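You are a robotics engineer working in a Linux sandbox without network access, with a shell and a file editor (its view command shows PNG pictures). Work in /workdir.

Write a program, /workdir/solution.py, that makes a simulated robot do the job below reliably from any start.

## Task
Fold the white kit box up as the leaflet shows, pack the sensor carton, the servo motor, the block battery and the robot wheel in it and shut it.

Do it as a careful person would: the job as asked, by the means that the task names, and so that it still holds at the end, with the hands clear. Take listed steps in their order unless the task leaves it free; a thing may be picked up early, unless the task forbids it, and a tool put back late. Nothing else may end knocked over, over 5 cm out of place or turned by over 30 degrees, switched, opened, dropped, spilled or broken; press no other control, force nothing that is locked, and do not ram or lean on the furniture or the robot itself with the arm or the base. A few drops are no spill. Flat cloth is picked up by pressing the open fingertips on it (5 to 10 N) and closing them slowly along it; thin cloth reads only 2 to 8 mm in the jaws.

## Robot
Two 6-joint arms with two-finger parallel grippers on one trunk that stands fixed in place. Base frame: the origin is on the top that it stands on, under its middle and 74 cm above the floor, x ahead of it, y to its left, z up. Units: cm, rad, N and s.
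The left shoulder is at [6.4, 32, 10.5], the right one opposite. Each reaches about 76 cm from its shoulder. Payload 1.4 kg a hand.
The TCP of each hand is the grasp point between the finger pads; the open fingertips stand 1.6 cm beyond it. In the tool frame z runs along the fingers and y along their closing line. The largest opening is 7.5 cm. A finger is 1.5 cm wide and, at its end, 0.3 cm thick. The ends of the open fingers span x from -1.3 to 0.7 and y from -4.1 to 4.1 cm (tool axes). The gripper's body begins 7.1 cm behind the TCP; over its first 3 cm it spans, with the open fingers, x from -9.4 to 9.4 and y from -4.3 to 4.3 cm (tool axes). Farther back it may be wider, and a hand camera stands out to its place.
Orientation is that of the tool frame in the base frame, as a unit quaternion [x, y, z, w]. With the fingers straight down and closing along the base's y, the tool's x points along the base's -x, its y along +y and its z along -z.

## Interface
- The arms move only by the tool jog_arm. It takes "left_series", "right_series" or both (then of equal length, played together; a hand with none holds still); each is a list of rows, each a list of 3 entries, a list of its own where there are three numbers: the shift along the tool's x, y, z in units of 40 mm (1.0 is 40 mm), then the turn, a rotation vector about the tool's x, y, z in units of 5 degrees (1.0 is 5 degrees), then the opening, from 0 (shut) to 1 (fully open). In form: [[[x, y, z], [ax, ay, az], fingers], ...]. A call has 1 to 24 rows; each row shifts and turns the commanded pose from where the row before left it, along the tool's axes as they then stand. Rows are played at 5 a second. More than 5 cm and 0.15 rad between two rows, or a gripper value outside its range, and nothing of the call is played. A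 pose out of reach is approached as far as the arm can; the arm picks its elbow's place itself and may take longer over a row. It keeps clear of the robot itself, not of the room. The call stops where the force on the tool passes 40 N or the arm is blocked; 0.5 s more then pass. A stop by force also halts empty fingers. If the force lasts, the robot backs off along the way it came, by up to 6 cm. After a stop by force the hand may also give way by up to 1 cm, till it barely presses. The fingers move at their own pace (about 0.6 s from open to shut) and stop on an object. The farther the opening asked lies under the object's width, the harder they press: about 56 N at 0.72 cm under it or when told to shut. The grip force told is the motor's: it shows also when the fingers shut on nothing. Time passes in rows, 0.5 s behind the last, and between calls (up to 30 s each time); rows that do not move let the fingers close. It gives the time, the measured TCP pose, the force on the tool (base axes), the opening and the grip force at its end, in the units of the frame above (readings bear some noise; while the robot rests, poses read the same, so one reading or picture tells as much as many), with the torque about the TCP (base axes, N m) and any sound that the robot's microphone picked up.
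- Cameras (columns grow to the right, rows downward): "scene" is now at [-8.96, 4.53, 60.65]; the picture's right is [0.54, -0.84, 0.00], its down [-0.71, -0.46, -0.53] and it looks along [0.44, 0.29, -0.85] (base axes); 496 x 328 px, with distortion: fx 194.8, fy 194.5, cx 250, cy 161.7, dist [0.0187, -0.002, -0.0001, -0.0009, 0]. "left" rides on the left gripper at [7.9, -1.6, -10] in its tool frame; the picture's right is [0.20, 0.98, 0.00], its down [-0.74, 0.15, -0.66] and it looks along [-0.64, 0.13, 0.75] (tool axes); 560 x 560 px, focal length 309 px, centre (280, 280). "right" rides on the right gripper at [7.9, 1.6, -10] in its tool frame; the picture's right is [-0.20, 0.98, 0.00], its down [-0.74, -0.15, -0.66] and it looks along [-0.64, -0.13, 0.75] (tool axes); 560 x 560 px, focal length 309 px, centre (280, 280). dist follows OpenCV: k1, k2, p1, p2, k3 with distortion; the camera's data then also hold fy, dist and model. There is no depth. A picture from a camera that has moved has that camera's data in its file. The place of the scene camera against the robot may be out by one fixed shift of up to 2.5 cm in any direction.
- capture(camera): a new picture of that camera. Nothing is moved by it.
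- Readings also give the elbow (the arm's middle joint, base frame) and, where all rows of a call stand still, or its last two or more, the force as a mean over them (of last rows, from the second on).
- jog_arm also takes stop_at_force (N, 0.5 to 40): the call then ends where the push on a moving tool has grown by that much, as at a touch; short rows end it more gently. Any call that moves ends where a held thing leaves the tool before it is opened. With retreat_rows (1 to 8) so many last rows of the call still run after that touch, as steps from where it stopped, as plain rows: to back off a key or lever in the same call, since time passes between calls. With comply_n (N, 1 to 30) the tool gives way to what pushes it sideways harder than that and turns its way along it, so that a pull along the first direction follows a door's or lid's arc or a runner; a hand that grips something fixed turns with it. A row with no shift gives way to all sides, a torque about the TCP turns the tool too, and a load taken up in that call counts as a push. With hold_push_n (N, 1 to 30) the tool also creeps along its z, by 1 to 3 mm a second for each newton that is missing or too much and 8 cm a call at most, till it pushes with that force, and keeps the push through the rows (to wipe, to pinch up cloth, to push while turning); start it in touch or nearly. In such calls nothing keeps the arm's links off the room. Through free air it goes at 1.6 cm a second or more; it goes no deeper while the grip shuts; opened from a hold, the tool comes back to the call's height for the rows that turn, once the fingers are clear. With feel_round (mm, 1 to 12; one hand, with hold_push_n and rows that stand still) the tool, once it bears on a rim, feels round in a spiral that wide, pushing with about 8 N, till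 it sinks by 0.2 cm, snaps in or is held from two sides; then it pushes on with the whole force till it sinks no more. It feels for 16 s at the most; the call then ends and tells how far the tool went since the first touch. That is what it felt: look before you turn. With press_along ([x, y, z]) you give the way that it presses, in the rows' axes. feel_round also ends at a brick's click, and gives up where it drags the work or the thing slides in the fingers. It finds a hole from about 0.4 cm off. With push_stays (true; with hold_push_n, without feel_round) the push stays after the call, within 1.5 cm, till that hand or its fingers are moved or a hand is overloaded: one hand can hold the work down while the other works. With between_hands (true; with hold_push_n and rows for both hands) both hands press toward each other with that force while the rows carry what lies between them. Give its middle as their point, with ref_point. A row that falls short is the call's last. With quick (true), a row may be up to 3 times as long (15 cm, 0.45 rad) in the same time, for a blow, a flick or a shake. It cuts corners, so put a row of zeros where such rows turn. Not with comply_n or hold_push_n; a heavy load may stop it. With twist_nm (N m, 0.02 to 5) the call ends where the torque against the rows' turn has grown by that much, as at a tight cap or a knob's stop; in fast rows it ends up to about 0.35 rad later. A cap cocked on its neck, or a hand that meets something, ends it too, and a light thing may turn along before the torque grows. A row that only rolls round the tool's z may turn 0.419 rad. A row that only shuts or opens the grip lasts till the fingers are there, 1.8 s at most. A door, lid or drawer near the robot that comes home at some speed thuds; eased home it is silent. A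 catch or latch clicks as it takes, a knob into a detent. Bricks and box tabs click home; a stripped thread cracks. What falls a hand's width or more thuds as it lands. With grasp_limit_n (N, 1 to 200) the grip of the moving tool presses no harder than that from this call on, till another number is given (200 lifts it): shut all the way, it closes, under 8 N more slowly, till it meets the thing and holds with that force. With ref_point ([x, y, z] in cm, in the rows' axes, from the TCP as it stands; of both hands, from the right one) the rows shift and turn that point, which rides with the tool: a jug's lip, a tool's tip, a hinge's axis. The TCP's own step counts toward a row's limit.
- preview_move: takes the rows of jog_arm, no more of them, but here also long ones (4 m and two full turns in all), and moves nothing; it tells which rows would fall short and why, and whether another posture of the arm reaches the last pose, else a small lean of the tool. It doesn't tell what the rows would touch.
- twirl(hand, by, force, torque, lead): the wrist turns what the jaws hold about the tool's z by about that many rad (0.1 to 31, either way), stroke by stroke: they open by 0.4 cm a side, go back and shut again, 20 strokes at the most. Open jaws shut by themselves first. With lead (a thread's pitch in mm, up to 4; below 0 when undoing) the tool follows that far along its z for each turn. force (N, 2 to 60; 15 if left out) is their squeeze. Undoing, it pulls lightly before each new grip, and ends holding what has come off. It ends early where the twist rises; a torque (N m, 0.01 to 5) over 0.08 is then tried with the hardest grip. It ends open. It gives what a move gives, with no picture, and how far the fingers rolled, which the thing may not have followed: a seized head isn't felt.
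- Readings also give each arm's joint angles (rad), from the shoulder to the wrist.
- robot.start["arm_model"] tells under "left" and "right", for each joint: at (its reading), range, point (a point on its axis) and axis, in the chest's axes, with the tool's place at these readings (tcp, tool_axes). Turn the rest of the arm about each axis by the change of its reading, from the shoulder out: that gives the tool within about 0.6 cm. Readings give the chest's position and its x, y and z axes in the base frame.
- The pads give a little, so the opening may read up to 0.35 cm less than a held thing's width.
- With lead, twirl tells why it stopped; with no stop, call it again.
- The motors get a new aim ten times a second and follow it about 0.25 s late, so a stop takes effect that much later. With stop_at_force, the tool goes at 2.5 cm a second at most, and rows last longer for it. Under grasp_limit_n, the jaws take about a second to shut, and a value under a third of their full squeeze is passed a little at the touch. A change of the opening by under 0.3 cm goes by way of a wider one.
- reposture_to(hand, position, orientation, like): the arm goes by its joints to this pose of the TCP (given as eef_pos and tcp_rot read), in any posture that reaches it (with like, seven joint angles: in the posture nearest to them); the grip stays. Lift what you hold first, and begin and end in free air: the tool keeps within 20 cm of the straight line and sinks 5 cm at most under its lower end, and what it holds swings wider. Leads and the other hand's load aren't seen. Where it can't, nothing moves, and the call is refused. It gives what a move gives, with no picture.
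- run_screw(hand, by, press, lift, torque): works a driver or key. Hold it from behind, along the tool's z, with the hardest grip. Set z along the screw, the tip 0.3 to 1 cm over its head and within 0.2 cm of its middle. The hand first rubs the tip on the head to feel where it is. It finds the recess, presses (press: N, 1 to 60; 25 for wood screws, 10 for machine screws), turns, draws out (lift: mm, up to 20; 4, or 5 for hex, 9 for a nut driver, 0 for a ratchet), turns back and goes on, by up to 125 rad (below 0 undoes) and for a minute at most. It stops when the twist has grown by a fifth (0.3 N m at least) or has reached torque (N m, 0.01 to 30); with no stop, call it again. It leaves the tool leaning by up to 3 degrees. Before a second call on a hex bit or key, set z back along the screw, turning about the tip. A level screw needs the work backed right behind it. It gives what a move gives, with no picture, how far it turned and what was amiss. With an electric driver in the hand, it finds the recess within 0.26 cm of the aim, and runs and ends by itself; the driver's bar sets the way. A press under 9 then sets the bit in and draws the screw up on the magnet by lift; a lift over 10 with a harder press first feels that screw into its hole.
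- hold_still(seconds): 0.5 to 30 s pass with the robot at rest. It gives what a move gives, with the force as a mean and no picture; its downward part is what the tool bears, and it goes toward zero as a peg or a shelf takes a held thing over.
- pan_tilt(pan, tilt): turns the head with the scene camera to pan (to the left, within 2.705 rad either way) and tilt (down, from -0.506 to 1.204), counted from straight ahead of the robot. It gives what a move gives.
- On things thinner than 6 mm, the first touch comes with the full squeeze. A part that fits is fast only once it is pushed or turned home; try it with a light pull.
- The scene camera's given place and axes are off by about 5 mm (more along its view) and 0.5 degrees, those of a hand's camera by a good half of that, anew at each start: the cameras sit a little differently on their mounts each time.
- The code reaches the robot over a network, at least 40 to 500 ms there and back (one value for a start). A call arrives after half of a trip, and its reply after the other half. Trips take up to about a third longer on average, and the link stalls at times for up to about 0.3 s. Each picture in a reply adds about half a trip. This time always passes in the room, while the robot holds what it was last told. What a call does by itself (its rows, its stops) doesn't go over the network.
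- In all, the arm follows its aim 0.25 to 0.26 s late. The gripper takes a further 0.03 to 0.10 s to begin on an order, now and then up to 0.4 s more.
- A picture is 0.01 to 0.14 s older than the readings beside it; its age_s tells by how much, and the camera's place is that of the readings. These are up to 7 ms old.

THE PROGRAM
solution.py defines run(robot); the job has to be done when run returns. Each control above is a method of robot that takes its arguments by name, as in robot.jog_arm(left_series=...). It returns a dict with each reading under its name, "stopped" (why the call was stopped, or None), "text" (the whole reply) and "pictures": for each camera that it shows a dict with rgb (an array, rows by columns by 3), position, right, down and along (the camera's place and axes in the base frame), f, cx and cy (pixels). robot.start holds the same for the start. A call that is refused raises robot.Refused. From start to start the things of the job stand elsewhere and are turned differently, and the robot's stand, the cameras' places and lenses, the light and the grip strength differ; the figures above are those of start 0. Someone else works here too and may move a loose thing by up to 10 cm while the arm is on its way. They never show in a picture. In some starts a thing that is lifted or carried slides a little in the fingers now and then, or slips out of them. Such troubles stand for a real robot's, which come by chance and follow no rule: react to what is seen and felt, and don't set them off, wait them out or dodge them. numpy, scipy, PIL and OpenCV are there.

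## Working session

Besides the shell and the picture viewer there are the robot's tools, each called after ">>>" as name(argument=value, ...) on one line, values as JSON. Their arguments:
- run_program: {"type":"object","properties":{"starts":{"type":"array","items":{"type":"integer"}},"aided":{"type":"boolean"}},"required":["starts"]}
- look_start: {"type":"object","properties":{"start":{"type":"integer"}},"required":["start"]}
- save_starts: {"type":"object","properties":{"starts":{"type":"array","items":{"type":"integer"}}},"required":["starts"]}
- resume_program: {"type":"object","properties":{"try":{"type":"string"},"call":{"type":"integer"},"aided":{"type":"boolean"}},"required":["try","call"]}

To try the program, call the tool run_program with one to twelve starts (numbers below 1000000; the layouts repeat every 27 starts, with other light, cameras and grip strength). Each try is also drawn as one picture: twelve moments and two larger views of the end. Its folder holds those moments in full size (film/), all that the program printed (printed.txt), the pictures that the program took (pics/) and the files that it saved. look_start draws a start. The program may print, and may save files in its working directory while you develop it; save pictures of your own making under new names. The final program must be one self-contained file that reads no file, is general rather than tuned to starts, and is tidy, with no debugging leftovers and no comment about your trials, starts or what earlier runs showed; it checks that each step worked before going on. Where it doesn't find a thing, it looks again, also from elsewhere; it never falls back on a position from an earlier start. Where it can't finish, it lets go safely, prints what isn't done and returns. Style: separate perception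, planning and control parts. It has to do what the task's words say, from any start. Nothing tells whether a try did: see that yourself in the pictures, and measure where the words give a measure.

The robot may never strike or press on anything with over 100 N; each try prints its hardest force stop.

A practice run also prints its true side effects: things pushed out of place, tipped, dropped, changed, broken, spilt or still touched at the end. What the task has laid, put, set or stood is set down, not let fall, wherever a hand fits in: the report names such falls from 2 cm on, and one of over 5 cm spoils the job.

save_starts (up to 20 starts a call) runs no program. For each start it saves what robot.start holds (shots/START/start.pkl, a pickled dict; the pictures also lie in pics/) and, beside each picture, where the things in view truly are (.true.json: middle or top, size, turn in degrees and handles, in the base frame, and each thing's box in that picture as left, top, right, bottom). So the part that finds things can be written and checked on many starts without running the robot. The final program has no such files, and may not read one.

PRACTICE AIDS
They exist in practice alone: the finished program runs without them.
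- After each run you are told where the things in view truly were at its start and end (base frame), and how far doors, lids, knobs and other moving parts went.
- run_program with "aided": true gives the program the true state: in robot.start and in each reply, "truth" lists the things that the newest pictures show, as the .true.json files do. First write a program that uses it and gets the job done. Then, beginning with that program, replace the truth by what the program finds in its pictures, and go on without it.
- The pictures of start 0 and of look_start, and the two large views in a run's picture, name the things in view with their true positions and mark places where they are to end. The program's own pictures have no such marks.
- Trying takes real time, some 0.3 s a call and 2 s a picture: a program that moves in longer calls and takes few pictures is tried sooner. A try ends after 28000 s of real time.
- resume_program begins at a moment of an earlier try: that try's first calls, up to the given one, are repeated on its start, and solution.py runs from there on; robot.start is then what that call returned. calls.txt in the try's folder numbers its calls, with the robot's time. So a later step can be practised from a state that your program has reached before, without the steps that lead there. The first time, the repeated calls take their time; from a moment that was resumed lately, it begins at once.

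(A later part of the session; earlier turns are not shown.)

View /workdir/view/a.png

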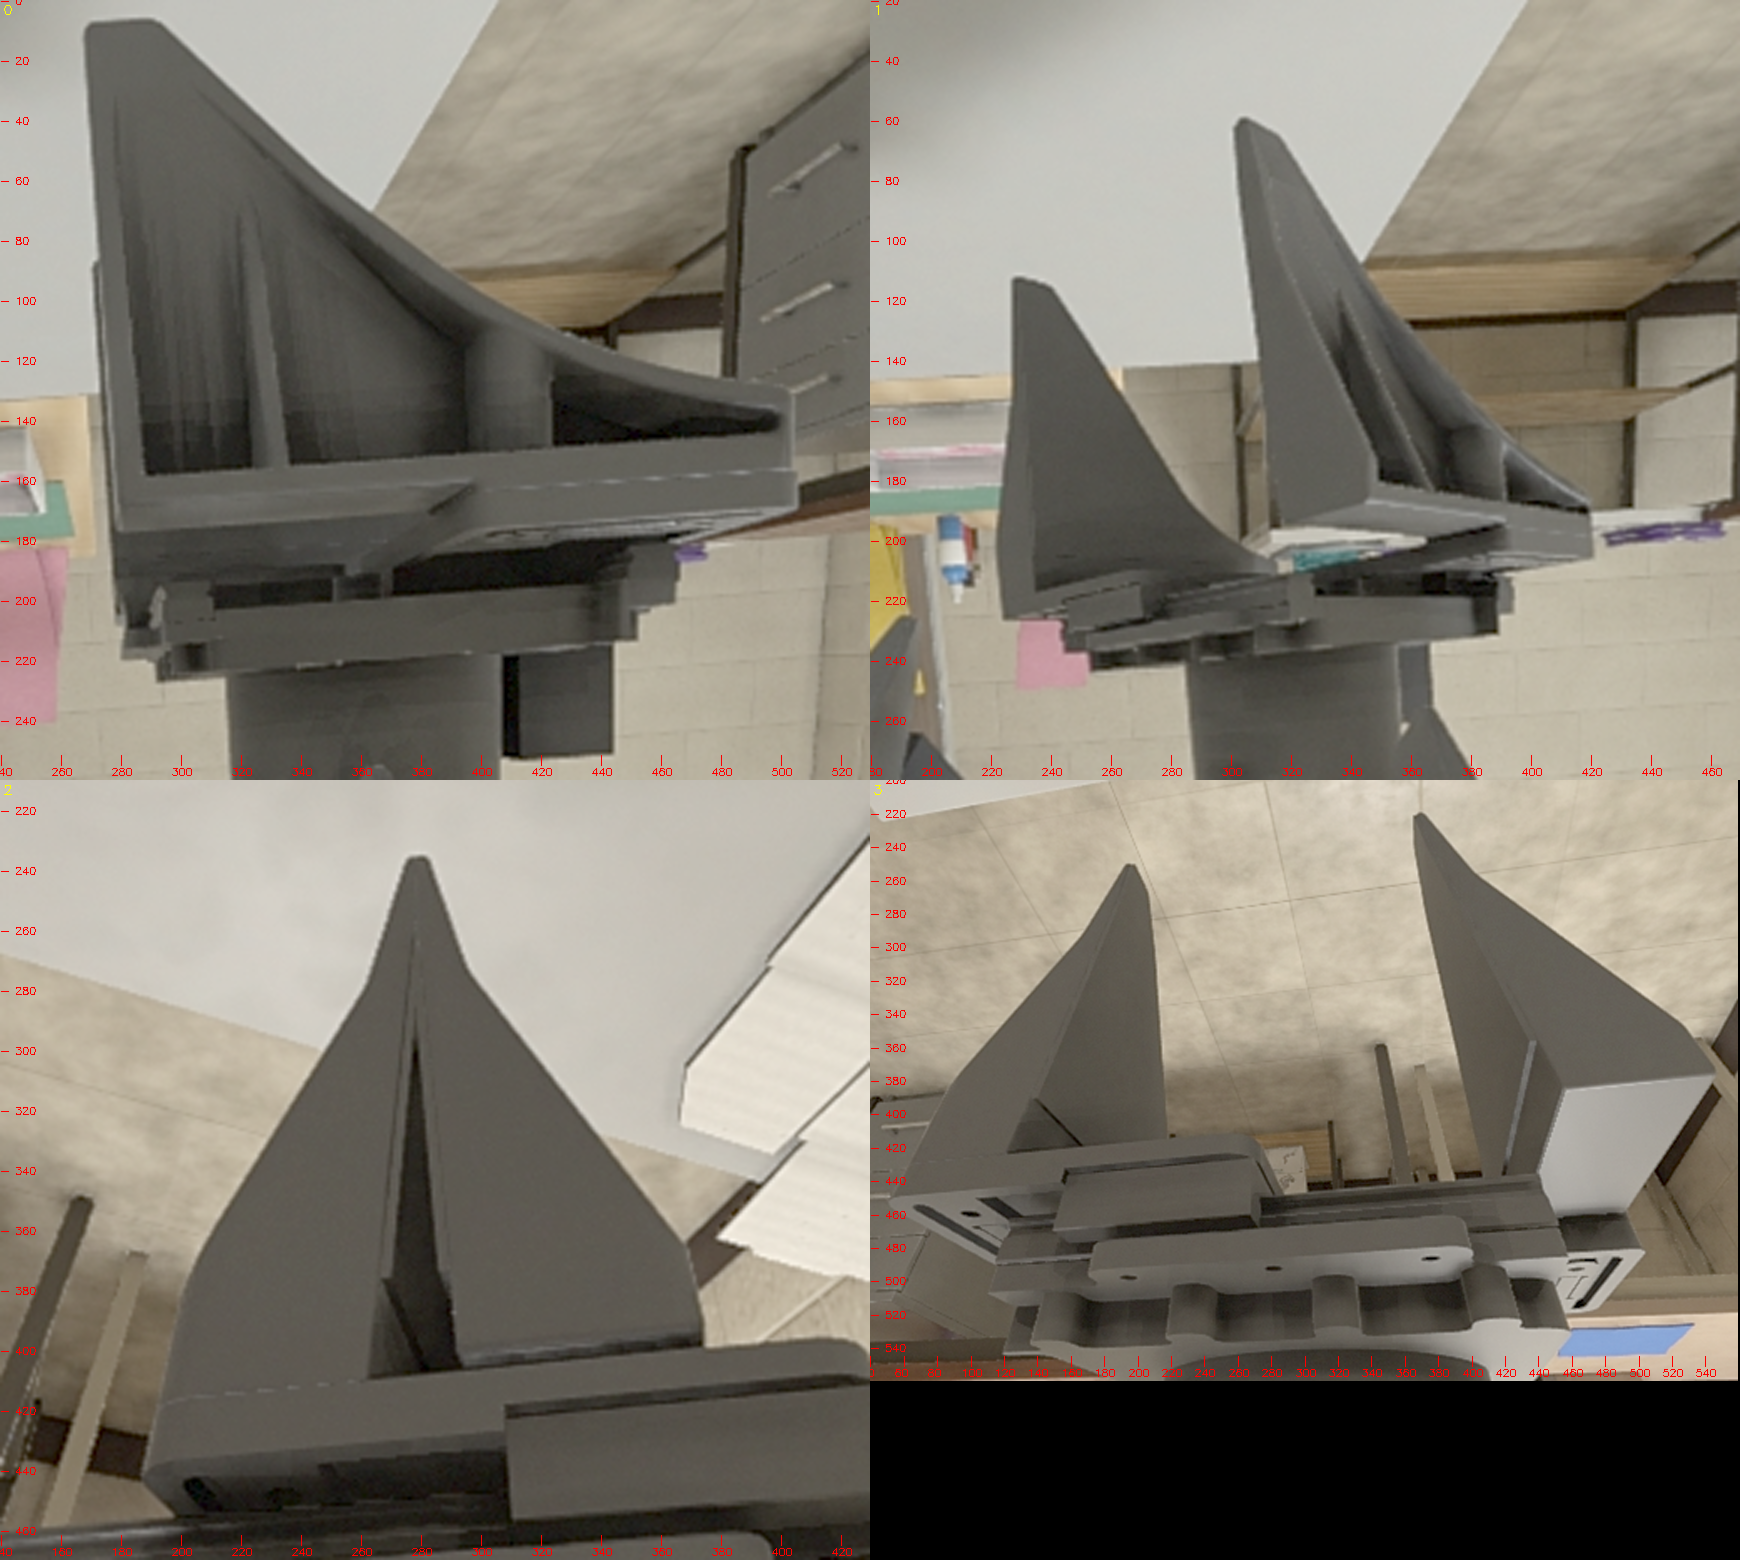

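```bash
cd /workdir; cat > /tmp/t.py <<'E'
import sys,pickle; exec(open('dev/kin.py').read()); exec(open('dev/ctl.py').read())
L=pickle.load(open('runs/004_start20/log.pkl','rb'))
caps=[(r) for n,k,r in L if n=='capture']
print(caps[0].keys())
r=L[0][2]; p=r['pictures']['right']; P,R=read_pose(r,'right')
c=R.T@(p['position']-P); C=R.T@np.c_[p['right'],p['down'],p['along']]; print(c,C.round(3),p['f'])
def ray(u,v,C=C,f=p['f']): return unit(C@[(u-280+.5)/f,(v-280+.5)/f,1])
def tri(a,b,d):
    A=ray(*a);B=ray(*b); t=np.linalg.lstsq(np.c_[A,-B],np.array([0,-d,0]),rcond=None)[0]
    return c+A*t[0], c+B*t[1]-[0,d,0]
for n,a,b in [('tip',(281,235),(367,220)),('kink',(295,272),(403,256)),('sh',(368,366),(527,348)),('bo',(373,394),(545,377)),('bi',(293,402),(455,385))]: print(n,*tri(a,b,3.75))
for n,a,b in [('tip',(277,235),(196,250)),('kink',(262,279),(167,296)),('sh',(207,367),(91,380)),('bo',(188,440),(52,452))]: print(n,*tri(a,b,-3.75))
i=[k for k,(n,kk,r) in enumerate(L) if n=='capture'][2]
r=L[i][2]; p=r['pictures']['left']; P,R=read_pose(L[i-1][2],'right')
c=R.T@(p['position']-P); C=R.T@np.c_[p['right'],p['down'],p['along']]; print(c)
for u,v,y in [(268,9,4),(292,7,4),(340,58,4.2),(380,92,4.4),(420,112,5),(460,124,5.5),(503,130,6),(279,177,6.3),(504,157,6.3),(504,168,6.3),(293,226,4),(445,212,4),(316,226,0),(406,220,0),(444,250,1)]:
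    d=ray(u,v,C,p['f']); print(u,v,c+d*(y-c[1])/d[1])
E
python3 /tmp/t.py
```

```text
dict_keys(['stopped', 'text', 'taken', 'truth', 'pictures'])
[ 7.93  1.64 -9.97] [[-0.2  -0.74 -0.65]
 [ 0.98 -0.15 -0.13]
 [ 0.   -0.66  0.75]] 308.9
tip [0.54 0.17 1.64] [0.54 0.17 1.65]
kink [ 0.86  0.74 -1.44] [ 0.84  0.74 -1.46]
sh [ 0.73  2.46 -5.47] [ 0.74  2.46 -5.46]
bo [ 0.71  2.42 -6.22] [ 0.71  2.42 -6.22]
bi [ 0.8   0.5  -6.26] [ 0.81  0.5  -6.25]
tip [0.71 0.02 1.43] [0.67 0.02 1.41]
kink [ 0.79 -0.5  -1.45] [ 0.72 -0.5  -1.51]
sh [ 0.71 -2.01 -4.9 ] [ 0.72 -2.01 -4.88]
bo [ 0.67 -2.13 -6.89] [ 0.66 -2.13 -6.9 ]
[ 0.25 20.71 -7.57]
268 9 [0.68 4.   2.94]
292 7 [-0.47  4.    3.07]
340 58 [-2.87  4.2   0.81]
380 92 [-4.88  4.4  -0.75]
420 112 [-6.68  5.   -1.83]
460 124 [-8.39  5.5  -2.48]
503 130 [-10.11   6.    -2.85]
279 177 [ 0.03  6.3  -5.19]
504 157 [-10.1    6.3   -4.09]
504 168 [-10.16   6.3   -4.56]
293 226 [-0.8   4.   -7.31]
445 212 [-8.93  4.   -6.41]
316 226 [-2.58  0.   -7.22]
406 220 [-8.56  0.   -6.7 ]
444 250 [-10.76   1.    -8.59]
```

```bash
cd /workdir; cat >> dev/ctl.py <<'E'

TIP = np.array([0.1, 0, 1.6])
def boxframe(c):
    b = c.truth['white kit box']; R = rz(np.radians(b['yaw'] - 90))
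    return np.array([*b['centre'][:2], 0.0]), R
def angs(c, names=None):
    b = c.truth['white kit box']
    cur = {t['name'].replace('white kit box ', ''): t for t in c.r.get('truth', [])}
    return 'box %s %s t%s | ' % (b['centre'], b['yaw'], b['tilt']) + ' '.join('%s=%.0f' % (''.join(w[0] for w in n.split()) + ('w' if n.endswith('wing') else ''), t['now']) for n, t in sorted(cur.items()) if 'now' in t and (abs(t['now']) > 0.5 or (names and n in names)))
def tipshow(c, h, off=TIP, tag=''):
    p, R = c.pose(h); pc, Rc = c.cmd[h]
    print(tag, h[0], 't', c.r['time'], 'tip', p + R @ off, 'cmd', pc + Rc @ off, 'F', c.r[h + '_ft_force'], 'w', c.r[h + '_gripper_width'], angs(c))
E
cat > exp/e2.py <<'E'
def main(c):
    o,B=boxframe(c)
    RL=frame((0,-0.2,-1),(0,1,0))
    tl=lambda p:np.array(p)-RL@TIP
    a=np.radians(25)
    RR=frame((0,np.sin(a),-np.cos(a)),(0,1,0))
    tr=lambda p:np.array(p)-RR@TIP
    c.play({'left':c.jline('left',tl((27,20,6)),RL,0),'right':c.jline('right',tr((27,-2,5)),RR,0)})
    c.cap('left');c.cap('right');c.cap('scene')
    for z in (2,1,0.5,0,-0.5,-1,-1.5,-2):
        c.move('left',tl((27,20,z))); tipshow(c,'left')
    for z in (2,1,0.5,0,-0.3):
        c.move('right',tr((27,-1,z))); tipshow(c,'right')
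    for y in (0,1,1.5,2,2.5):
        c.move('right',tr((27,y,-0.3))); tipshow(c,'right')
    c.cap('right');c.cap('left')
    hy=13.8-8.15
    for th in (5,10,15,20,30,40,50,60):
        t=np.radians(th)
        c.move('right',tr((27,hy-3.2*np.cos(t),-0.3+4.7*np.sin(t)))); tipshow(c,'right')
        if th in(20,60): c.cap('right')
    c.move('right',tr((27,-2,4))); tipshow(c,'right')
    for i in range(3):
        c.note(c.robot.hold_still(seconds=2)); tipshow(c,'right')
    c.cap('right')
E
./mk.sh exp/e2.py
```

```text
(no output)
```

>>> run_program(starts=[20], aided=true)

```text
start 20: the program ran to its end; ended at 42 s after 39 calls; force stops 0; side effects: kit box is still touched; picture: runs/005_start20/film.png
truly, at the start (base frame, cm): white kit box middle [27.1, 13.8, 0.2], turned 90.0 degrees; sensor carton middle [15.9, 43.0, 1.3], turned -154.0 degrees; white kit box inside top [26.9, 13.8, 0.3], turned 90.0 degrees; servo motor middle [12.6, 51.1, 1.4], turned -163.0 degrees; block battery middle [20.7, 54.5, 1.3], turned -152.0 degrees; robot wheel middle [24.0, 46.5, 1.3], turned -158.0 degrees; kit tray middle [18.3, 48.7, 0.6], turned -158.0 degrees; white kit box left front ear middle [36.3, 3.2, 0.2], turned to -0.0 degrees (shut 90.0, open 0.0); white kit box left side middle [27.0, 3.3, 0.2], turned to -0.0 degrees (shut 90.0, open 0.0); white kit box left back ear middle [18.1, 3.3, 0.2], turned to 0.0 degrees (shut 90.0, open 0.0); white kit box right lid wing middle [9.3, 23.3, 0.2], turned to 0.0 degrees (shut 90.0, open 0.0); white kit box wall top middle [38.8, 13.7, 0.2], turned to -0.0 degrees (shut 90.0, open 0.0); white kit box inner wall middle [41.4, 13.7, 0.2], turned to -0.0 degrees (shut 90.0, open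 0.0)
truly, at the end (base frame, cm): white kit box middle [27.1, 13.7, 0.2], turned 90.0 degrees; white kit box inside top [26.9, 13.7, 0.3], turned 90.0 degrees; servo motor middle [12.6, 51.1, 1.4], turned -163.0 degrees; robot wheel middle [24.0, 46.5, 1.3], turned -158.0 degrees; white kit box right side middle [27.1, 24.2, 0.2], turned to 0.1 degrees (shut 90.0, open 0.0); white kit box left side middle [27.0, 3.2, 0.2], turned to 0.0 degrees (shut 90.0, open 0.0); white kit box right back ear middle [18.2, 24.3, 0.2], turned to 0.1 degrees (shut 90.0, open 0.0); white kit box right front ear middle [36.4, 24.2, 0.2], turned to 0.0 degrees (shut 90.0, open 0.0); white kit box front wall middle [36.1, 13.7, 0.2], turned to 0.0 degrees (shut 90.0, open 0.0); white kit box back wall middle [18.0, 13.8, 0.2], turned to 0.1 degrees (shut 90.0, open 0.0); white kit box left front ear middle [36.3, 3.2, 0.2], turned to -0.0 degrees (shut 90.0, open 0.0); white kit box left back ear middle [18.0, 3.3, 0.2], turned to 0.0 degrees (shut 90.0, open 0.0); white kit box wall top middle [38.8, 13.7, 0.2], turned to -0.0 degrees (shut 90.0, open 0.0); white kit box inner wall middle [41.4, 13.6, 0.2], turned to -0.0 degrees (shut 90.0, open 0.0); white kit box right lid wing middle [9.3, 23.3, 0.2], turned to -0.0 degrees (shut 90.0, open 0.0); white kit box lid middle [9.5, 13.8, 0.2], turned to -0.0 degrees (shut 90.0, open 0.0)
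truly, parts that move: white kit box left front ear turns from 90 (shut) to 0 (open) degrees: -0 at the start, -0 to -0 on the way, -0 at the end; white kit box left side turns from 90 (shut) to 0 (open) degrees: -0 at the start, -0 to -0 on the way, 0 at the end; white kit box left back ear turns from 90 (shut) to 0 (open) degrees: 0 at the start, 0 to 0 on the way, 0 at the end; white kit box right lid wing turns from 90 (shut) to 0 (open) degrees: 0 at the start, 0 to 0 on the way, -0 at the end; white kit box wall top turns from 90 (shut) to 0 (open) degrees: -0 at the start, -0 to -0 on the way, -0 at the end; white kit box inner wall turns from 90 (shut) to 0 (open) degrees: -0 at the start, -0 to -0 on the way, -0 at the end; white kit box right side turns from 90 (shut) to 0 (open) degrees: -0 at the start, -0 to 0.1 on the way, 0.1 at the end; white kit box right back ear turns from 90 (shut) to 0 (open) degrees: 0 at the start, 0 to 0.1 on the way, 0.1 at the end
...................................................................................................................................................................................................................................................................................................................................................................................................................................................................................................................................................................................................................................................................................................................................................................................................................................................................................................................................................................................................................................................................................................................................................................................................................................................................................................................................................................................................................................................................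................................................................................................................................................................................................................................................................................................................................................................................................................................................................................................................................................................................................................................................................................................................................................................................................................................................................................................................................................................................................................................................................................................................................
```

```bash
cd /workdir; cat > last.sh <<'E'
#!/bin/bash
d=$(ls -d runs/* | tail -1); echo $d; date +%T; grep -v '^\.\.\.\.' $d/printed.txt | cut -c1-${W:-220}
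n=$(ls $d/pics/*.png | grep -v /000_ | wc -l)
[ $n -gt 0 ] && python3 tools/mont.py view/a.png ${C:-4} ${S:-0.8} $(ls $d/pics/*.png | grep -v /000_ | tail -${N:-12})
E
chmod +x last.sh; ./last.sh
```

```text
runs/005_start20
19:00:02
 l t 6.1 tip [27.03 20.14  2.33] cmd [27. 20.  2.] F [0.4, 1.2, 2.4] w 0.0 box [27.1, 13.8, 0.2] 90.0 t0 | 
 l t 7.0 tip [27.05 20.09  1.29] cmd [27. 20.  1.] F [1.4, 0.1, 1.3] w 0.0 box [27.1, 13.8, 0.2] 90.0 t0 | 
 l t 8.0 tip [27.02 20.05  0.84] cmd [27.  20.   0.5] F [0.3, -0.5, 1.4] w 0.0 box [27.1, 13.8, 0.2] 90.0 t0 | 
 l t 9.0 tip [27.07 20.04  0.39] cmd [27. 20.  0.] F [1.5, 1.7, 2.4] w 0.0 box [27.1, 13.8, 0.2] 90.0 t0 | 
 l t 9.9 tip [27.08 20.06  0.35] cmd [27.  20.  -0.5] F [1.2, 0.6, 6.9] w 0.0 box [27.1, 13.8, 0.2] 90.0 t0 | 
 l t 10.9 tip [27.08 20.05  0.34] cmd [27. 20. -1.] F [0.1, 1.3, 11.6] w 0.0 box [27.1, 13.8, 0.2] 90.0 t0 | 
 l t 11.8 tip [27.11 20.12  0.32] cmd [27.  20.  -1.5] F [-0.2, 1.4, 13.8] w 0.0 box [27.1, 13.8, 0.2] 90.0 t0 | 
 l t 12.8 tip [27.1  20.03  0.34] cmd [27. 20. -2.] F [-0.5, 3.5, 21.5] w 0.0 box [27.1, 13.8, 0.2] 90.0 t0 | 
 r t 13.9 tip [27.34 -1.02  2.64] cmd [27. -1.  2.] F [-0.6, -0.2, 1.7] w 0.04 box [27.1, 13.8, 0.2] 90.0 t0 | 
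 r t 14.9 tip [27.24 -1.02  1.54] cmd [27. -1.  1.] F [1.0, -0.7, 1.1] w 0.04 box [27.1, 13.8, 0.2] 90.0 t0 | 
 r t 15.9 tip [27.23 -0.97  0.96] cmd [27.  -1.   0.5] F [0.9, -0.2, 0.9] w 0.04 box [27.1, 13.8, 0.2] 90.0 t0 | 
 r t 16.8 tip [27.26 -0.98  0.6 ] cmd [27. -1.  0.] F [0.4, -2.9, 5.9] w 0.04 box [27.1, 13.8, 0.2] 90.0 t0 | 
 r t 17.8 tip [27.25 -0.98  0.59] cmd [27.  -1.  -0.3] F [0.5, -1.4, 6.2] w 0.04 box [27.1, 13.8, 0.2] 90.0 t0 | 
 r t 18.8 tip [27.21 -0.83  0.56] cmd [27.  -0.  -0.3] F [-2.0, -9.1, 8.2] w 0.04 box [27.1, 13.8, 0.2] 90.0 t0 | 
 r t 19.7 tip [27.24 -0.23  0.58] cmd [27.   1.  -0.3] F [-1.3, -6.7, 5.0] w 0.04 box [27.1, 13.8, 0.2] 90.0 t0 | 
 r t 20.7 tip [27.2   0.19  0.57] cmd [27.   1.5 -0.3] F [-1.3, -5.8, 5.6] w 0.04 box [27.1, 13.8, 0.2] 90.0 t0 | 
 r t 21.6 tip [27.19  0.56  0.57] cmd [27.   2.  -0.3] F [-2.1, -9.8, 8.7] w 0.04 box [27.1, 13.8, 0.2] 90.0 t0 | 
 r t 22.6 tip [27.21  1.02  0.57] cmd [27.   2.5 -0.3] F [0.0, -7.2, 7.0] w 0.04 box [27.1, 13.8, 0.2] 90.0 t0 | 
 r t 24.3 tip [27.1   1.34  0.63] cmd [27.    2.46  0.11] F [-2.1, -4.3, 5.3] w 0.04 box [27.1, 13.8, 0.2] 90.0 t0 | 
 r t 25.3 tip [26.88  1.6   0.68] cmd [27.    2.5   0.52] F [-2.8, -3.4, 0.4] w 0.04 box [27.1, 13.8, 0.2] 90.0 t0 | 
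 r t 26.2 tip [26.87  1.59  0.78] cmd [27.    2.56  0.92] F [-2.4, -3.6, -0.5] w 0.04 box [27.1, 13.7, 0.2] 90.0 t0 | 
 r t 27.2 tip [27.02  2.18  1.28] cmd [27.    2.64  1.31] F [-2.2, -2.5, 0.1] w 0.04 box [27.1, 13.7, 0.2] 90.0 t0 | 
 r t 28.5 tip [27.29  2.55  1.9 ] cmd [27.    2.88  2.05] F [-1.2, -3.0, -1.5] w 0.04 box [27.1, 13.7, 0.2] 90.0 t0 | 
 r t 29.5 tip [27.37  2.9   2.62] cmd [27.    3.2   2.72] F [-1.1, -1.4, -0.2] w 0.04 box [27.1, 13.7, 0.2] 90.0 t0 | 
 r t 30.4 tip [27.35  3.31  3.21] cmd [27.    3.59  3.3 ] F [-0.6, -1.6, -0.6] w 0.04 box [27.1, 13.7, 0.2] 90.0 t0 | 
 r t 31.4 tip [27.31  3.87  3.8 ] cmd [27.    4.05  3.77] F [-2.1, -2.9, -0.5] w 0.04 box [27.1, 13.7, 0.2] 90.0 t0 | 
 r t 33.1 tip [27.47 -1.63  3.73] cmd [27. -2.  4.] F [3.1, 2.4, 1.1] w 0.04 box [27.1, 13.7, 0.2] 90.0 t0 | 
 r t 35.9 tip [27.47 -1.65  3.7 ] cmd [27. -2.  4.] F [1.8, 2.1, 0.0] w 0.04 box [27.1, 13.7, 0.2] 90.0 t0 | 
 r t 38.6 tip [27.45 -1.66  3.7 ] cmd [27. -2.  4.] F [0.9, 1.6, -0.4] w 0.04 box [27.1, 13.7, 0.2] 90.0 t0 | 
 r t 41.4 tip [27.42 -1.72  3.67] cmd [27. -2.  4.] F [1.5, 1.1, -0.6] w 0.04 box [27.1, 13.7, 0.2] 90.0 t0 | 
```

View /workdir/view/a.png

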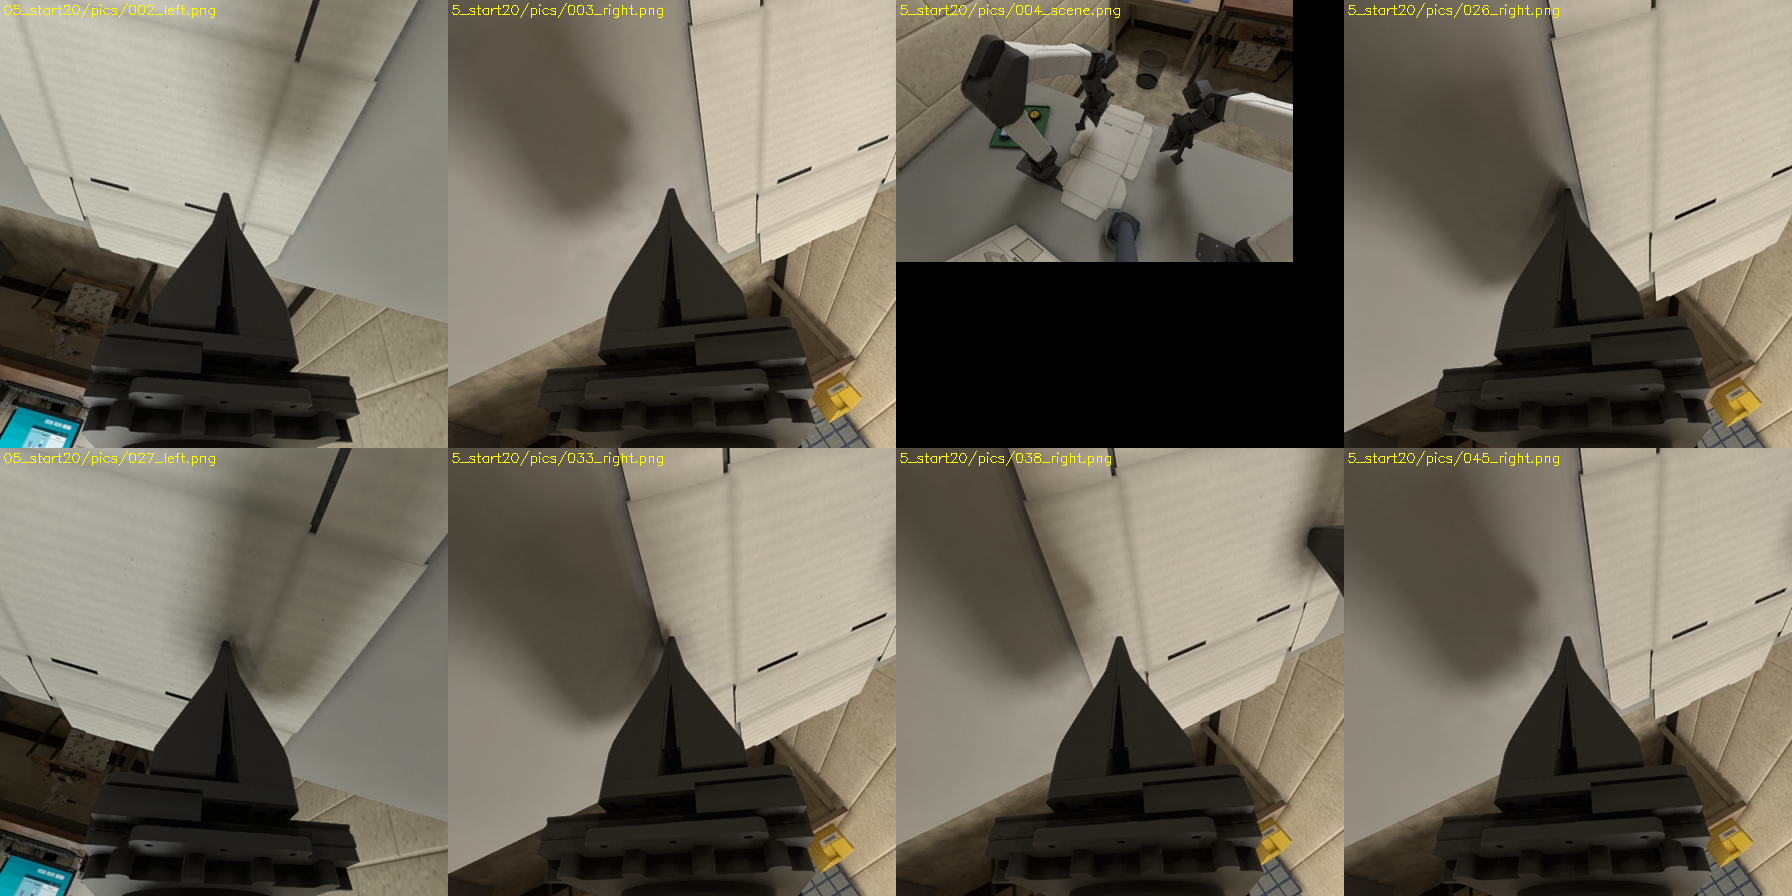

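```bash
cd /workdir; cat > exp/e2.py <<'E'
def main(c):
    o,B=boxframe(c)
    RL=frame((0,-0.2,-1),(0,1,0))
    tl=lambda p:np.array(p)-RL@TIP
    a=np.radians(25)
    RR=frame((0,np.sin(a),-np.cos(a)),(0,1,0))
    tr=lambda p:np.array(p)-RR@TIP
    c.play({'left':c.jline('left',tl((27,20,6)),RL,0),'right':c.jline('right',tr((27,-2,5)),RR,0)})
    c.cap('scene')
    c.play({'left':c.line('left',tl((27,20,-1.5)),step=1.5),'right':c.line('right',tr((27,0,0.0)),step=1)})
    for y in (1,2,2.5,3,3.5):
        c.move('right',tr((27,y,0.1))); tipshow(c,'right')
    c.cap('right')
    hy=13.8-8.15+1
    for th in (5,10,15,20,30,40,50,60):
        t=np.radians(th)
        c.move('right',tr((27,hy-3.2*np.cos(t),0.1+4.7*np.sin(t)))); tipshow(c,'right')
        if th in(20,60): c.cap('right')
    c.move('right',tr((27,-2,4))); tipshow(c,'right')
    for i in range(2):
        c.note(c.robot.hold_still(seconds=2)); tipshow(c,'right')
    c.cap('right')
E
./mk.sh exp/e2.py
```

```text
(no output)
```

>>> run_program(starts=[20], aided=true)

```text
start 20: the program ran to its end; ended at 27 s after 23 calls; force stops 0; side effects: kit box is still touched; picture: runs/006_start20/film.png
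truly, at the start (base frame, cm): white kit box middle [27.1, 13.8, 0.2], turned 90.0 degrees; sensor carton middle [15.9, 43.0, 1.3], turned -154.0 degrees; white kit box inside top [26.9, 13.8, 0.3], turned 90.0 degrees; servo motor middle [12.6, 51.1, 1.4], turned -163.0 degrees; block battery middle [20.7, 54.5, 1.3], turned -152.0 degrees; robot wheel middle [24.0, 46.5, 1.3], turned -158.0 degrees; kit tray middle [18.3, 48.7, 0.6], turned -158.0 degrees; white kit box left front ear middle [36.3, 3.2, 0.2], turned to -0.0 degrees (shut 90.0, open 0.0); white kit box left side middle [27.0, 3.3, 0.2], turned to -0.0 degrees (shut 90.0, open 0.0); white kit box left back ear middle [18.1, 3.3, 0.2], turned to 0.0 degrees (shut 90.0, open 0.0); white kit box right lid wing middle [9.3, 23.3, 0.2], turned to 0.0 degrees (shut 90.0, open 0.0); white kit box wall top middle [38.8, 13.7, 0.2], turned to -0.0 degrees (shut 90.0, open 0.0); white kit box inner wall middle [41.4, 13.7, 0.2], turned to -0.0 degrees (shut 90.0, open 0.0)
truly, at the end (base frame, cm): white kit box middle [27.1, 13.8, 0.2], turned 90.0 degrees; white kit box inside top [26.9, 13.8, 0.3], turned 90.0 degrees; servo motor middle [12.6, 51.1, 1.4], turned -163.0 degrees; block battery middle [20.7, 54.5, 1.3], turned -152.0 degrees; robot wheel middle [24.0, 46.5, 1.3], turned -158.0 degrees; white kit box right side middle [27.1, 24.3, 0.2], turned to 0.1 degrees (shut 90.0, open 0.0); white kit box left side middle [27.0, 3.2, 0.2], turned to 0.2 degrees (shut 90.0, open 0.0); white kit box right back ear middle [18.2, 24.3, 0.2], turned to 0.1 degrees (shut 90.0, open 0.0); white kit box right front ear middle [36.4, 24.2, 0.2], turned to -0.0 degrees (shut 90.0, open 0.0); white kit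 box front wall middle [36.1, 13.7, 0.2], turned to 0.0 degrees (shut 90.0, open 0.0); white kit box back wall middle [18.0, 13.8, 0.2], turned to 0.1 degrees (shut 90.0, open 0.0); white kit box left front ear middle [36.3, 3.2, 0.2], turned to -0.0 degrees (shut 90.0, open 0.0); white kit box left back ear middle [18.0, 3.3, 0.2], turned to 0.0 degrees (shut 90.0, open 0.0); white kit box wall top middle [38.8, 13.7, 0.2], turned to -0.0 degrees (shut 90.0, open 0.0); white kit box inner wall middle [41.4, 13.7, 0.2], turned to -0.0 degrees (shut 90.0, open 0.0); white kit box right lid wing middle [9.3, 23.3, 0.2], turned to 0.0 degrees (shut 90.0, open 0.0)
truly, parts that move: white kit box left front ear turns from 90 (shut) to 0 (open) degrees: -0 at the start, -0 to -0 on the way, -0 at the end; white kit box left side turns from 90 (shut) to 0 (open) degrees: -0 at the start, -0 to 0.2 on the way, 0.2 at the end; white kit box left back ear turns from 90 (shut) to 0 (open) degrees: 0 at the start, 0 to 0 on the way, 0 at the end; white kit box right lid wing turns from 90 (shut) to 0 (open) degrees: 0 at the start, 0 to 0 on the way, 0 at the end; white kit box wall top turns from 90 (shut) to 0 (open) degrees: -0 at the start, -0 to -0 on the way, -0 at the end; white kit box inner wall turns from 90 (shut) to 0 (open) degrees: -0 at the start, -0 to -0 on the way, -0 at the end; white kit box right side turns from 90 (shut) to 0 (open) degrees: -0 at the start, -0 to 0.1 on the way, 0.1 at the end; white kit box right back ear turns from 90 (shut) to 0 (open) degrees: 0 at the start, 0 to 0.1 on the way, 0.1 at the end
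................................................................................................................................................................................................................................................................................................................................................................................................................................................................................................................................................................................................................................................................................................................................................................................................................................................................................................................................................................................................................................................................................................................................................................................................................................................................................................................................................................................................................................................................................................................................................................................................................................................................................................................................................................................................................................................................................................................................................................................................................................................................................................................................................................................................................................................................................................................................................................................................................................................................................................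...................................................................................................
```

```bash
cd /workdir; N=4 ./last.sh
```

```text
runs/006_start20
19:05:18
 r t 7.1 tip [26.91  0.35  0.63] cmd [27.   1.   0.1] F [-1.5, -3.6, 3.9] w 0.04 box [27.1, 13.8, 0.2] 90.0 t0 | 
 r t 8.0 tip [26.96  0.96  0.6 ] cmd [27.   2.   0.1] F [-2.0, -4.8, 5.6] w 0.04 box [27.1, 13.8, 0.2] 90.0 t0 | 
 r t 9.0 tip [26.96  1.46  0.63] cmd [27.   2.5  0.1] F [-2.0, -6.7, 2.7] w 0.04 box [27.1, 13.8, 0.2] 90.0 t0 | 
 r t 9.9 tip [26.95  1.67  0.61] cmd [27.   3.   0.1] F [-1.5, -7.5, 5.6] w 0.04 box [27.1, 13.8, 0.2] 90.0 t0 | 
 r t 10.9 tip [26.95  1.72  0.59] cmd [27.   3.5  0.1] F [-1.5, -9.1, 4.6] w 0.04 box [27.1, 13.8, 0.2] 90.0 t0 | 
 r t 12.3 tip [26.95  1.72  0.62] cmd [27.    3.46  0.51] F [-2.2, -8.1, 3.8] w 0.04 box [27.1, 13.8, 0.2] 90.0 t0 | 
 r t 13.2 tip [26.88  1.71  0.63] cmd [27.    3.5   0.92] F [-1.8, -7.0, 1.4] w 0.04 box [27.1, 13.8, 0.2] 90.0 t0 | 
 r t 14.2 tip [26.69  1.73  0.69] cmd [27.    3.56  1.32] F [-3.4, -7.0, -0.7] w 0.04 box [27.1, 13.8, 0.2] 90.0 t0 | 
 r t 15.2 tip [26.6   1.71  0.78] cmd [27.    3.64  1.71] F [-2.4, -6.8, -1.1] w 0.04 box [27.1, 13.8, 0.2] 90.0 t0 | 
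 r t 16.5 tip [26.82  2.89  1.75] cmd [27.    3.88  2.45] F [-0.3, -1.3, -0.1] w 0.04 box [27.1, 13.8, 0.2] 90.0 t0 | 
 r t 17.5 tip [27.21  3.7   2.51] cmd [27.    4.2   3.12] F [-0.2, -0.9, -1.2] w 0.04 box [27.1, 13.8, 0.2] 90.0 t0 | 
 r t 18.4 tip [27.44  4.26  3.3 ] cmd [27.    4.59  3.7 ] F [-2.0, -1.8, -0.1] w 0.04 box [27.1, 13.8, 0.2] 90.0 t0 | 
 r t 19.4 tip [27.42  4.62  3.92] cmd [27.    5.05  4.17] F [-2.3, -2.2, 0.2] w 0.04 box [27.1, 13.8, 0.2] 90.0 t0 | 
 r t 21.1 tip [27.   -2.08  3.63] cmd [27. -2.  4.] F [1.7, 1.4, -0.2] w 0.04 box [27.1, 13.8, 0.2] 90.0 t0 | 
 r t 23.9 tip [27.   -2.11  3.61] cmd [27. -2.  4.] F [1.8, 1.5, 0.2] w 0.04 box [27.1, 13.8, 0.2] 90.0 t0 | 
 r t 26.6 tip [27.   -2.12  3.61] cmd [27. -2.  4.] F [1.6, 1.5, 0.4] w 0.04 box [27.1, 13.8, 0.2] 90.0 t0 | 
```

View /workdir/view/a.png

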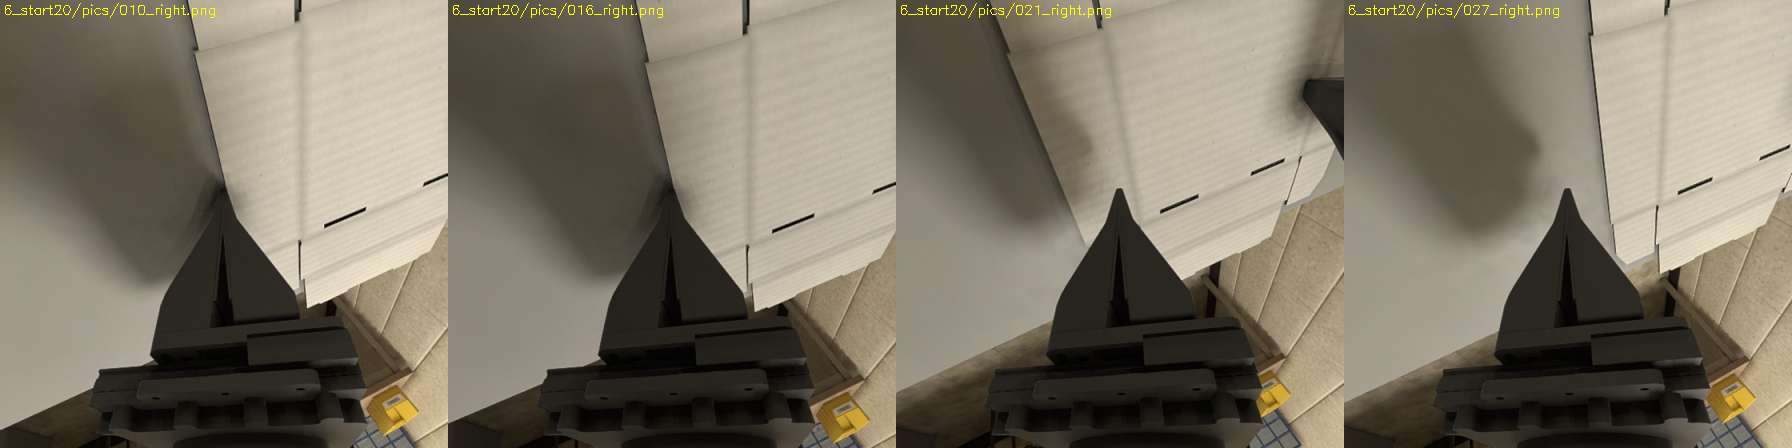

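```bash
cd /workdir; cat > exp/e3.py <<'E'
def main(c):
    RL=frame((0,-0.2,-1),(0,1,0))
    tl=lambda p:np.array(p)-RL@TIP
    first=True
    for tilt in (70,50):
        a=np.radians(tilt)
        RR=frame((0,np.sin(a),-np.cos(a)),(0,1,0))
        off=np.array([0.1,-3.75-0.2,1.6])
        tr=lambda p:np.array(p)-RR@off
        print('tilt',tilt,ik('right',tr((27,0,0)),RR))
        P={'right':c.jline('right',tr((27,-2,4)),RR,1)}
        if first: P['left']=c.jline('left',tl((27,20,6)),RL,0)
        c.play(P)
        if first: c.cap('scene')
        c.play({'left':c.line('left',tl((27,20,-1.5)),step=1.5),'right':c.line('right',tr((27,-0.5,-0.5)),step=1)}); tipshow(c,'right',off)
        first=False
        p,R=c.pose('right'); z0=(p+R@off)[2]-0.4
        for y in (1,2,3,4):
            c.move('right',tr((27,y,z0))); tipshow(c,'right',off)
        c.cap('right')
        for dz in (0.5,1,1.5,2,2.5,3):
            c.move('right',tr((27,4,z0+dz))); tipshow(c,'right',off)
            if dz in(1.5,3): c.cap('right')
        c.move('right',tr((27,-2,4))); tipshow(c,'right',off)
E
./mk.sh exp/e3.py
```

```text
(no output)
```

>>> run_program(starts=[20], aided=true)

```text
start 20: the program ran to its end; ended at 34 s after 33 calls; force stops 2, the hardest at 40 N; side effects: none; picture: runs/007_start20/film.png
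truly, at the start (base frame, cm): white kit box middle [27.1, 13.8, 0.2], turned 90.0 degrees; sensor carton middle [15.9, 43.0, 1.3], turned -154.0 degrees; white kit box inside top [26.9, 13.8, 0.3], turned 90.0 degrees; servo motor middle [12.6, 51.1, 1.4], turned -163.0 degrees; block battery middle [20.7, 54.5, 1.3], turned -152.0 degrees; robot wheel middle [24.0, 46.5, 1.3], turned -158.0 degrees; kit tray middle [18.3, 48.7, 0.6], turned -158.0 degrees; white kit box left front ear middle [36.3, 3.2, 0.2], turned to -0.0 degrees (shut 90.0, open 0.0); white kit box left side middle [27.0, 3.3, 0.2], turned to -0.0 degrees (shut 90.0, open 0.0); white kit box left back ear middle [18.1, 3.3, 0.2], turned to 0.0 degrees (shut 90.0, open 0.0); white kit box right lid wing middle [9.3, 23.3, 0.2], turned to 0.0 degrees (shut 90.0, open 0.0); white kit box wall top middle [38.8, 13.7, 0.2], turned to -0.0 degrees (shut 90.0, open 0.0); white kit box inner wall middle [41.4, 13.7, 0.2], turned to -0.0 degrees (shut 90.0, open 0.0)
truly, at the end (base frame, cm): white kit box middle [26.9, 16.2, 0.2], turned 92.0 degrees; white kit box inside top [26.7, 16.2, 0.3], turned 92.0 degrees; servo motor middle [12.6, 51.1, 1.4], turned -163.0 degrees; block battery middle [20.7, 54.5, 1.3], turned -152.0 degrees; robot wheel middle [24.0, 46.5, 1.3], turned -158.0 degrees; white kit box right side middle [26.6, 26.7, 0.2], turned to 0.2 degrees (shut 90.0, open 0.0); white kit box left side middle [27.2, 5.7, 0.2], turned to -0.1 degrees (shut 90.0, open 0.0); white kit box front wall middle [35.9, 16.4, 0.2], turned to 0.0 degrees (shut 90.0, open 0.0); white kit box back wall middle [17.8, 15.9, 0.2], turned to -0.0 degrees (shut 90.0, open 0.0); white kit box right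 front ear middle [35.8, 26.9, 0.2], turned to 0.0 degrees (shut 90.0, open 0.0); white kit box right back ear middle [17.6, 26.4, 0.2], turned to 0.2 degrees (shut 90.0, open 0.0); white kit box wall top middle [38.6, 16.5, 0.2], turned to -0.0 degrees (shut 90.0, open 0.0); white kit box left front ear middle [36.4, 5.9, 0.2], turned to 0.0 degrees (shut 90.0, open 0.0); white kit box left back ear middle [18.2, 5.5, 0.2], turned to 0.1 degrees (shut 90.0, open 0.0); white kit box inner wall middle [41.2, 16.6, 0.2], turned to -0.0 degrees (shut 90.0, open 0.0); white kit box lid middle [9.4, 15.7, 0.2], turned to -0.0 degrees (shut 90.0, open 0.0)
truly, parts that move: white kit box left front ear turns from 90 (shut) to 0 (open) degrees: -0 at the start, -0 to -0 on the way, 0 at the end; white kit box left side turns from 90 (shut) to 0 (open) degrees: -0 at the start, -0.1 to 0.7 on the way, -0.1 at the end; white kit box left back ear turns from 90 (shut) to 0 (open) degrees: 0 at the start, 0 to 0.1 on the way, 0.1 at the end; white kit box right lid wing turns from 90 (shut) to 0 (open) degrees: 0 at the start, 0 to 0 on the way, 0 at the end; white kit box wall top turns from 90 (shut) to 0 (open) degrees: -0 at the start, -0 to -0 on the way, -0 at the end; white kit box inner wall turns from 90 (shut) to 0 (open) degrees: -0 at the start, -0 to -0 on the way, -0 at the end; white kit box right side turns from 90 (shut) to 0 (open) degrees: -0 at the start, -0 to 0.2 on the way, 0.2 at the end; white kit box right back ear turns from 90 (shut) to 0 (open) degrees: 0 at the start, 0 to 0.2 on the way, 0.2 at the end
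................................................................................................................................................................................................................................................................................................................................................................................................................................................................................................................................................................................................................................................................................................................................................................................................................................................................................................................................................................................................................................................................................................................................................................................................................................................................................................................................................................................................................................................................................................................................................................................................................................................................................................................................................................................................................................................................................................................................................................................................................................................................................................................................................................................................................................................................................................................................................................................................................................................................................................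...................................................................................................
```

```bash
cd /workdir; N=6 C=3 S=1 ./last.sh
```

```text
runs/007_start20
19:07:39
tilt 70 (array([ 0.51,  0.3 ,  2.52, -0.61,  0.61,  1.02]), np.float64(0.5353420658953532))
 r t 5.9 tip [27.36 -0.48  0.84] cmd [27.  -0.5 -0.5] F [-0.9, -5.8, 6.7] w 7.47 box [27.1, 13.8, 0.2] 90.0 t0 | 
 r t 6.9 tip [27.15  0.75  0.95] cmd [27.    1.    0.44] F [0.6, -2.1, 3.0] w 7.49 box [27.1, 13.8, 0.2] 90.0 t0 | 
 r t 7.8 tip [27.11  1.14  0.94] cmd [27.    2.    0.44] F [-1.0, -9.2, 5.3] w 7.49 box [27.1, 13.8, 0.2] 90.0 t0 | 
 r t 8.8 tip [27.12  1.36  0.91] cmd [27.    3.    0.44] F [-2.9, -20.2, 9.5] w 7.49 box [27.1, 13.9, 0.2] 90.0 t0 | 
 r t 9.8 tip [27.26  2.08  0.94] cmd [27.    4.    0.44] F [-1.3, -22.6, 8.6] w 7.49 box [27.2, 14.6, 0.2] 90.0 t0 | 
 r t 11.1 tip [27.3   2.1   0.97] cmd [27.    4.    0.94] F [0.1, -20.3, 6.7] w 7.49 box [27.2, 14.6, 0.2] 90.0 t0 | ls=1
 r t 12.1 tip [27.31  2.12  1.01] cmd [27.    4.    1.44] F [1.1, -18.2, 5.4] w 7.5 box [27.2, 14.6, 0.2] 90.0 t0 | ls=1
 r t 13.0 tip [27.29  2.14  1.07] cmd [27.    4.    1.94] F [1.8, -17.1, 5.1] w 7.5 box [27.2, 14.6, 0.2] 90.0 t0 | ls=1
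 r t 14.4 tip [27.32  2.16  1.12] cmd [27.    4.    2.44] F [0.3, -14.2, 0.9] w 7.5 box [27.2, 14.6, 0.2] 90.0 t0 | ls=1
 r t 15.3 tip [27.33  2.16  1.15] cmd [27.    4.    2.94] F [1.2, -13.3, 0.2] w 7.5 box [27.2, 14.6, 0.2] 90.0 t0 | ls=1
 r t 16.3 tip [27.32  2.16  1.21] cmd [27.    4.    3.44] F [1.7, -10.3, -2.2] w 7.5 box [27.2, 14.6, 0.2] 90.0 t0 | ls=1
 r t 18.0 tip [27.24 -1.77  3.97] cmd [27. -2.  4.] F [2.9, 2.4, -1.8] w 7.5 box [27.2, 14.6, 0.2] 90.0 t0 | ls=1
tilt 50 (array([0.63, 0.21, 2.27, 0.06, 0.9 , 0.85]), np.float64(0.786479378340327))
 r t 21.1 tip [27.24 -0.57  0.75] cmd [27.  -0.5 -0.5] F [-0.8, -5.2, 7.1] w 7.49 box [27.2, 14.6, 0.2] 90.0 t0 | ls=1
 r t 22.1 tip [27.15  0.23  0.8 ] cmd [27.    1.    0.35] F [-1.1, -4.5, 2.9] w 7.49 box [27.2, 14.6, 0.2] 90.0 t0 | ls=1
  STOP stopped in row 1 (right hand): the force on the tool passed its limit at 40 N (the readings are from after the stop); the commanded pose is now the measured one
 r t 23.4 tip [27.22  1.09  0.91] cmd [27.22  1.09  0.91] F [1.2, 0.2, -0.6] w 7.5 box [27.2, 14.6, 0.2] 90.0 t0 | ls=1
  STOP stopped in row 1 (right hand): the force on the tool passed its limit at 40 N (the readings are from after the stop); the commanded pose is now the measured one
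 r t 24.6 tip [27.37  2.05  0.94] cmd [27.37  2.05  0.94] F [-0.3, 0.1, 0.3] w 7.49 box [27.2, 14.6, 0.2] 90.0 t0 | ls=1
 r t 25.6 tip [27.24  3.59  0.92] cmd [26.96  4.03  0.35] F [-1.1, -5.5, 4.5] w 7.49 box [27.0, 15.9, 0.2] 91.0 t0 | 
 r t 26.9 tip [26.96  3.78  0.99] cmd [26.96  4.03  0.85] F [-1.7, -2.2, 0.8] w 7.5 box [26.9, 16.2, 0.2] 91.0 t0 | 
 r t 27.9 tip [27.03  3.82  1.18] cmd [26.96  4.03  1.35] F [-0.4, -1.2, -0.2] w 7.5 box [26.9, 16.2, 0.2] 92.0 t0 | 
 r t 28.8 tip [26.89  3.85  1.3 ] cmd [26.96  4.03  1.85] F [0.5, -0.1, -1.2] w 7.5 box [26.9, 16.2, 0.2] 92.0 t0 | 
 r t 30.2 tip [26.86  3.79  1.51] cmd [26.96  4.03  2.35] F [0.1, 0.3, -2.3] w 7.5 box [26.9, 16.2, 0.2] 92.0 t0 | 
 r t 31.1 tip [26.83  3.79  2.02] cmd [26.96  4.03  2.85] F [0.2, -0.6, -1.5] w 7.5 box [26.9, 16.2, 0.2] 92.0 t0 | 
 r t 32.1 tip [26.82  3.83  2.4 ] cmd [26.96  4.03  3.35] F [0.5, -0.9, -1.6] w 7.5 box [26.9, 16.2, 0.2] 92.0 t0 | 
 r t 33.8 tip [27.38 -1.62  3.78] cmd [26.96 -1.97  3.99] F [3.7, 3.2, -0.5] w 7.5 box [26.9, 16.2, 0.2] 92.0 t0 | 
```

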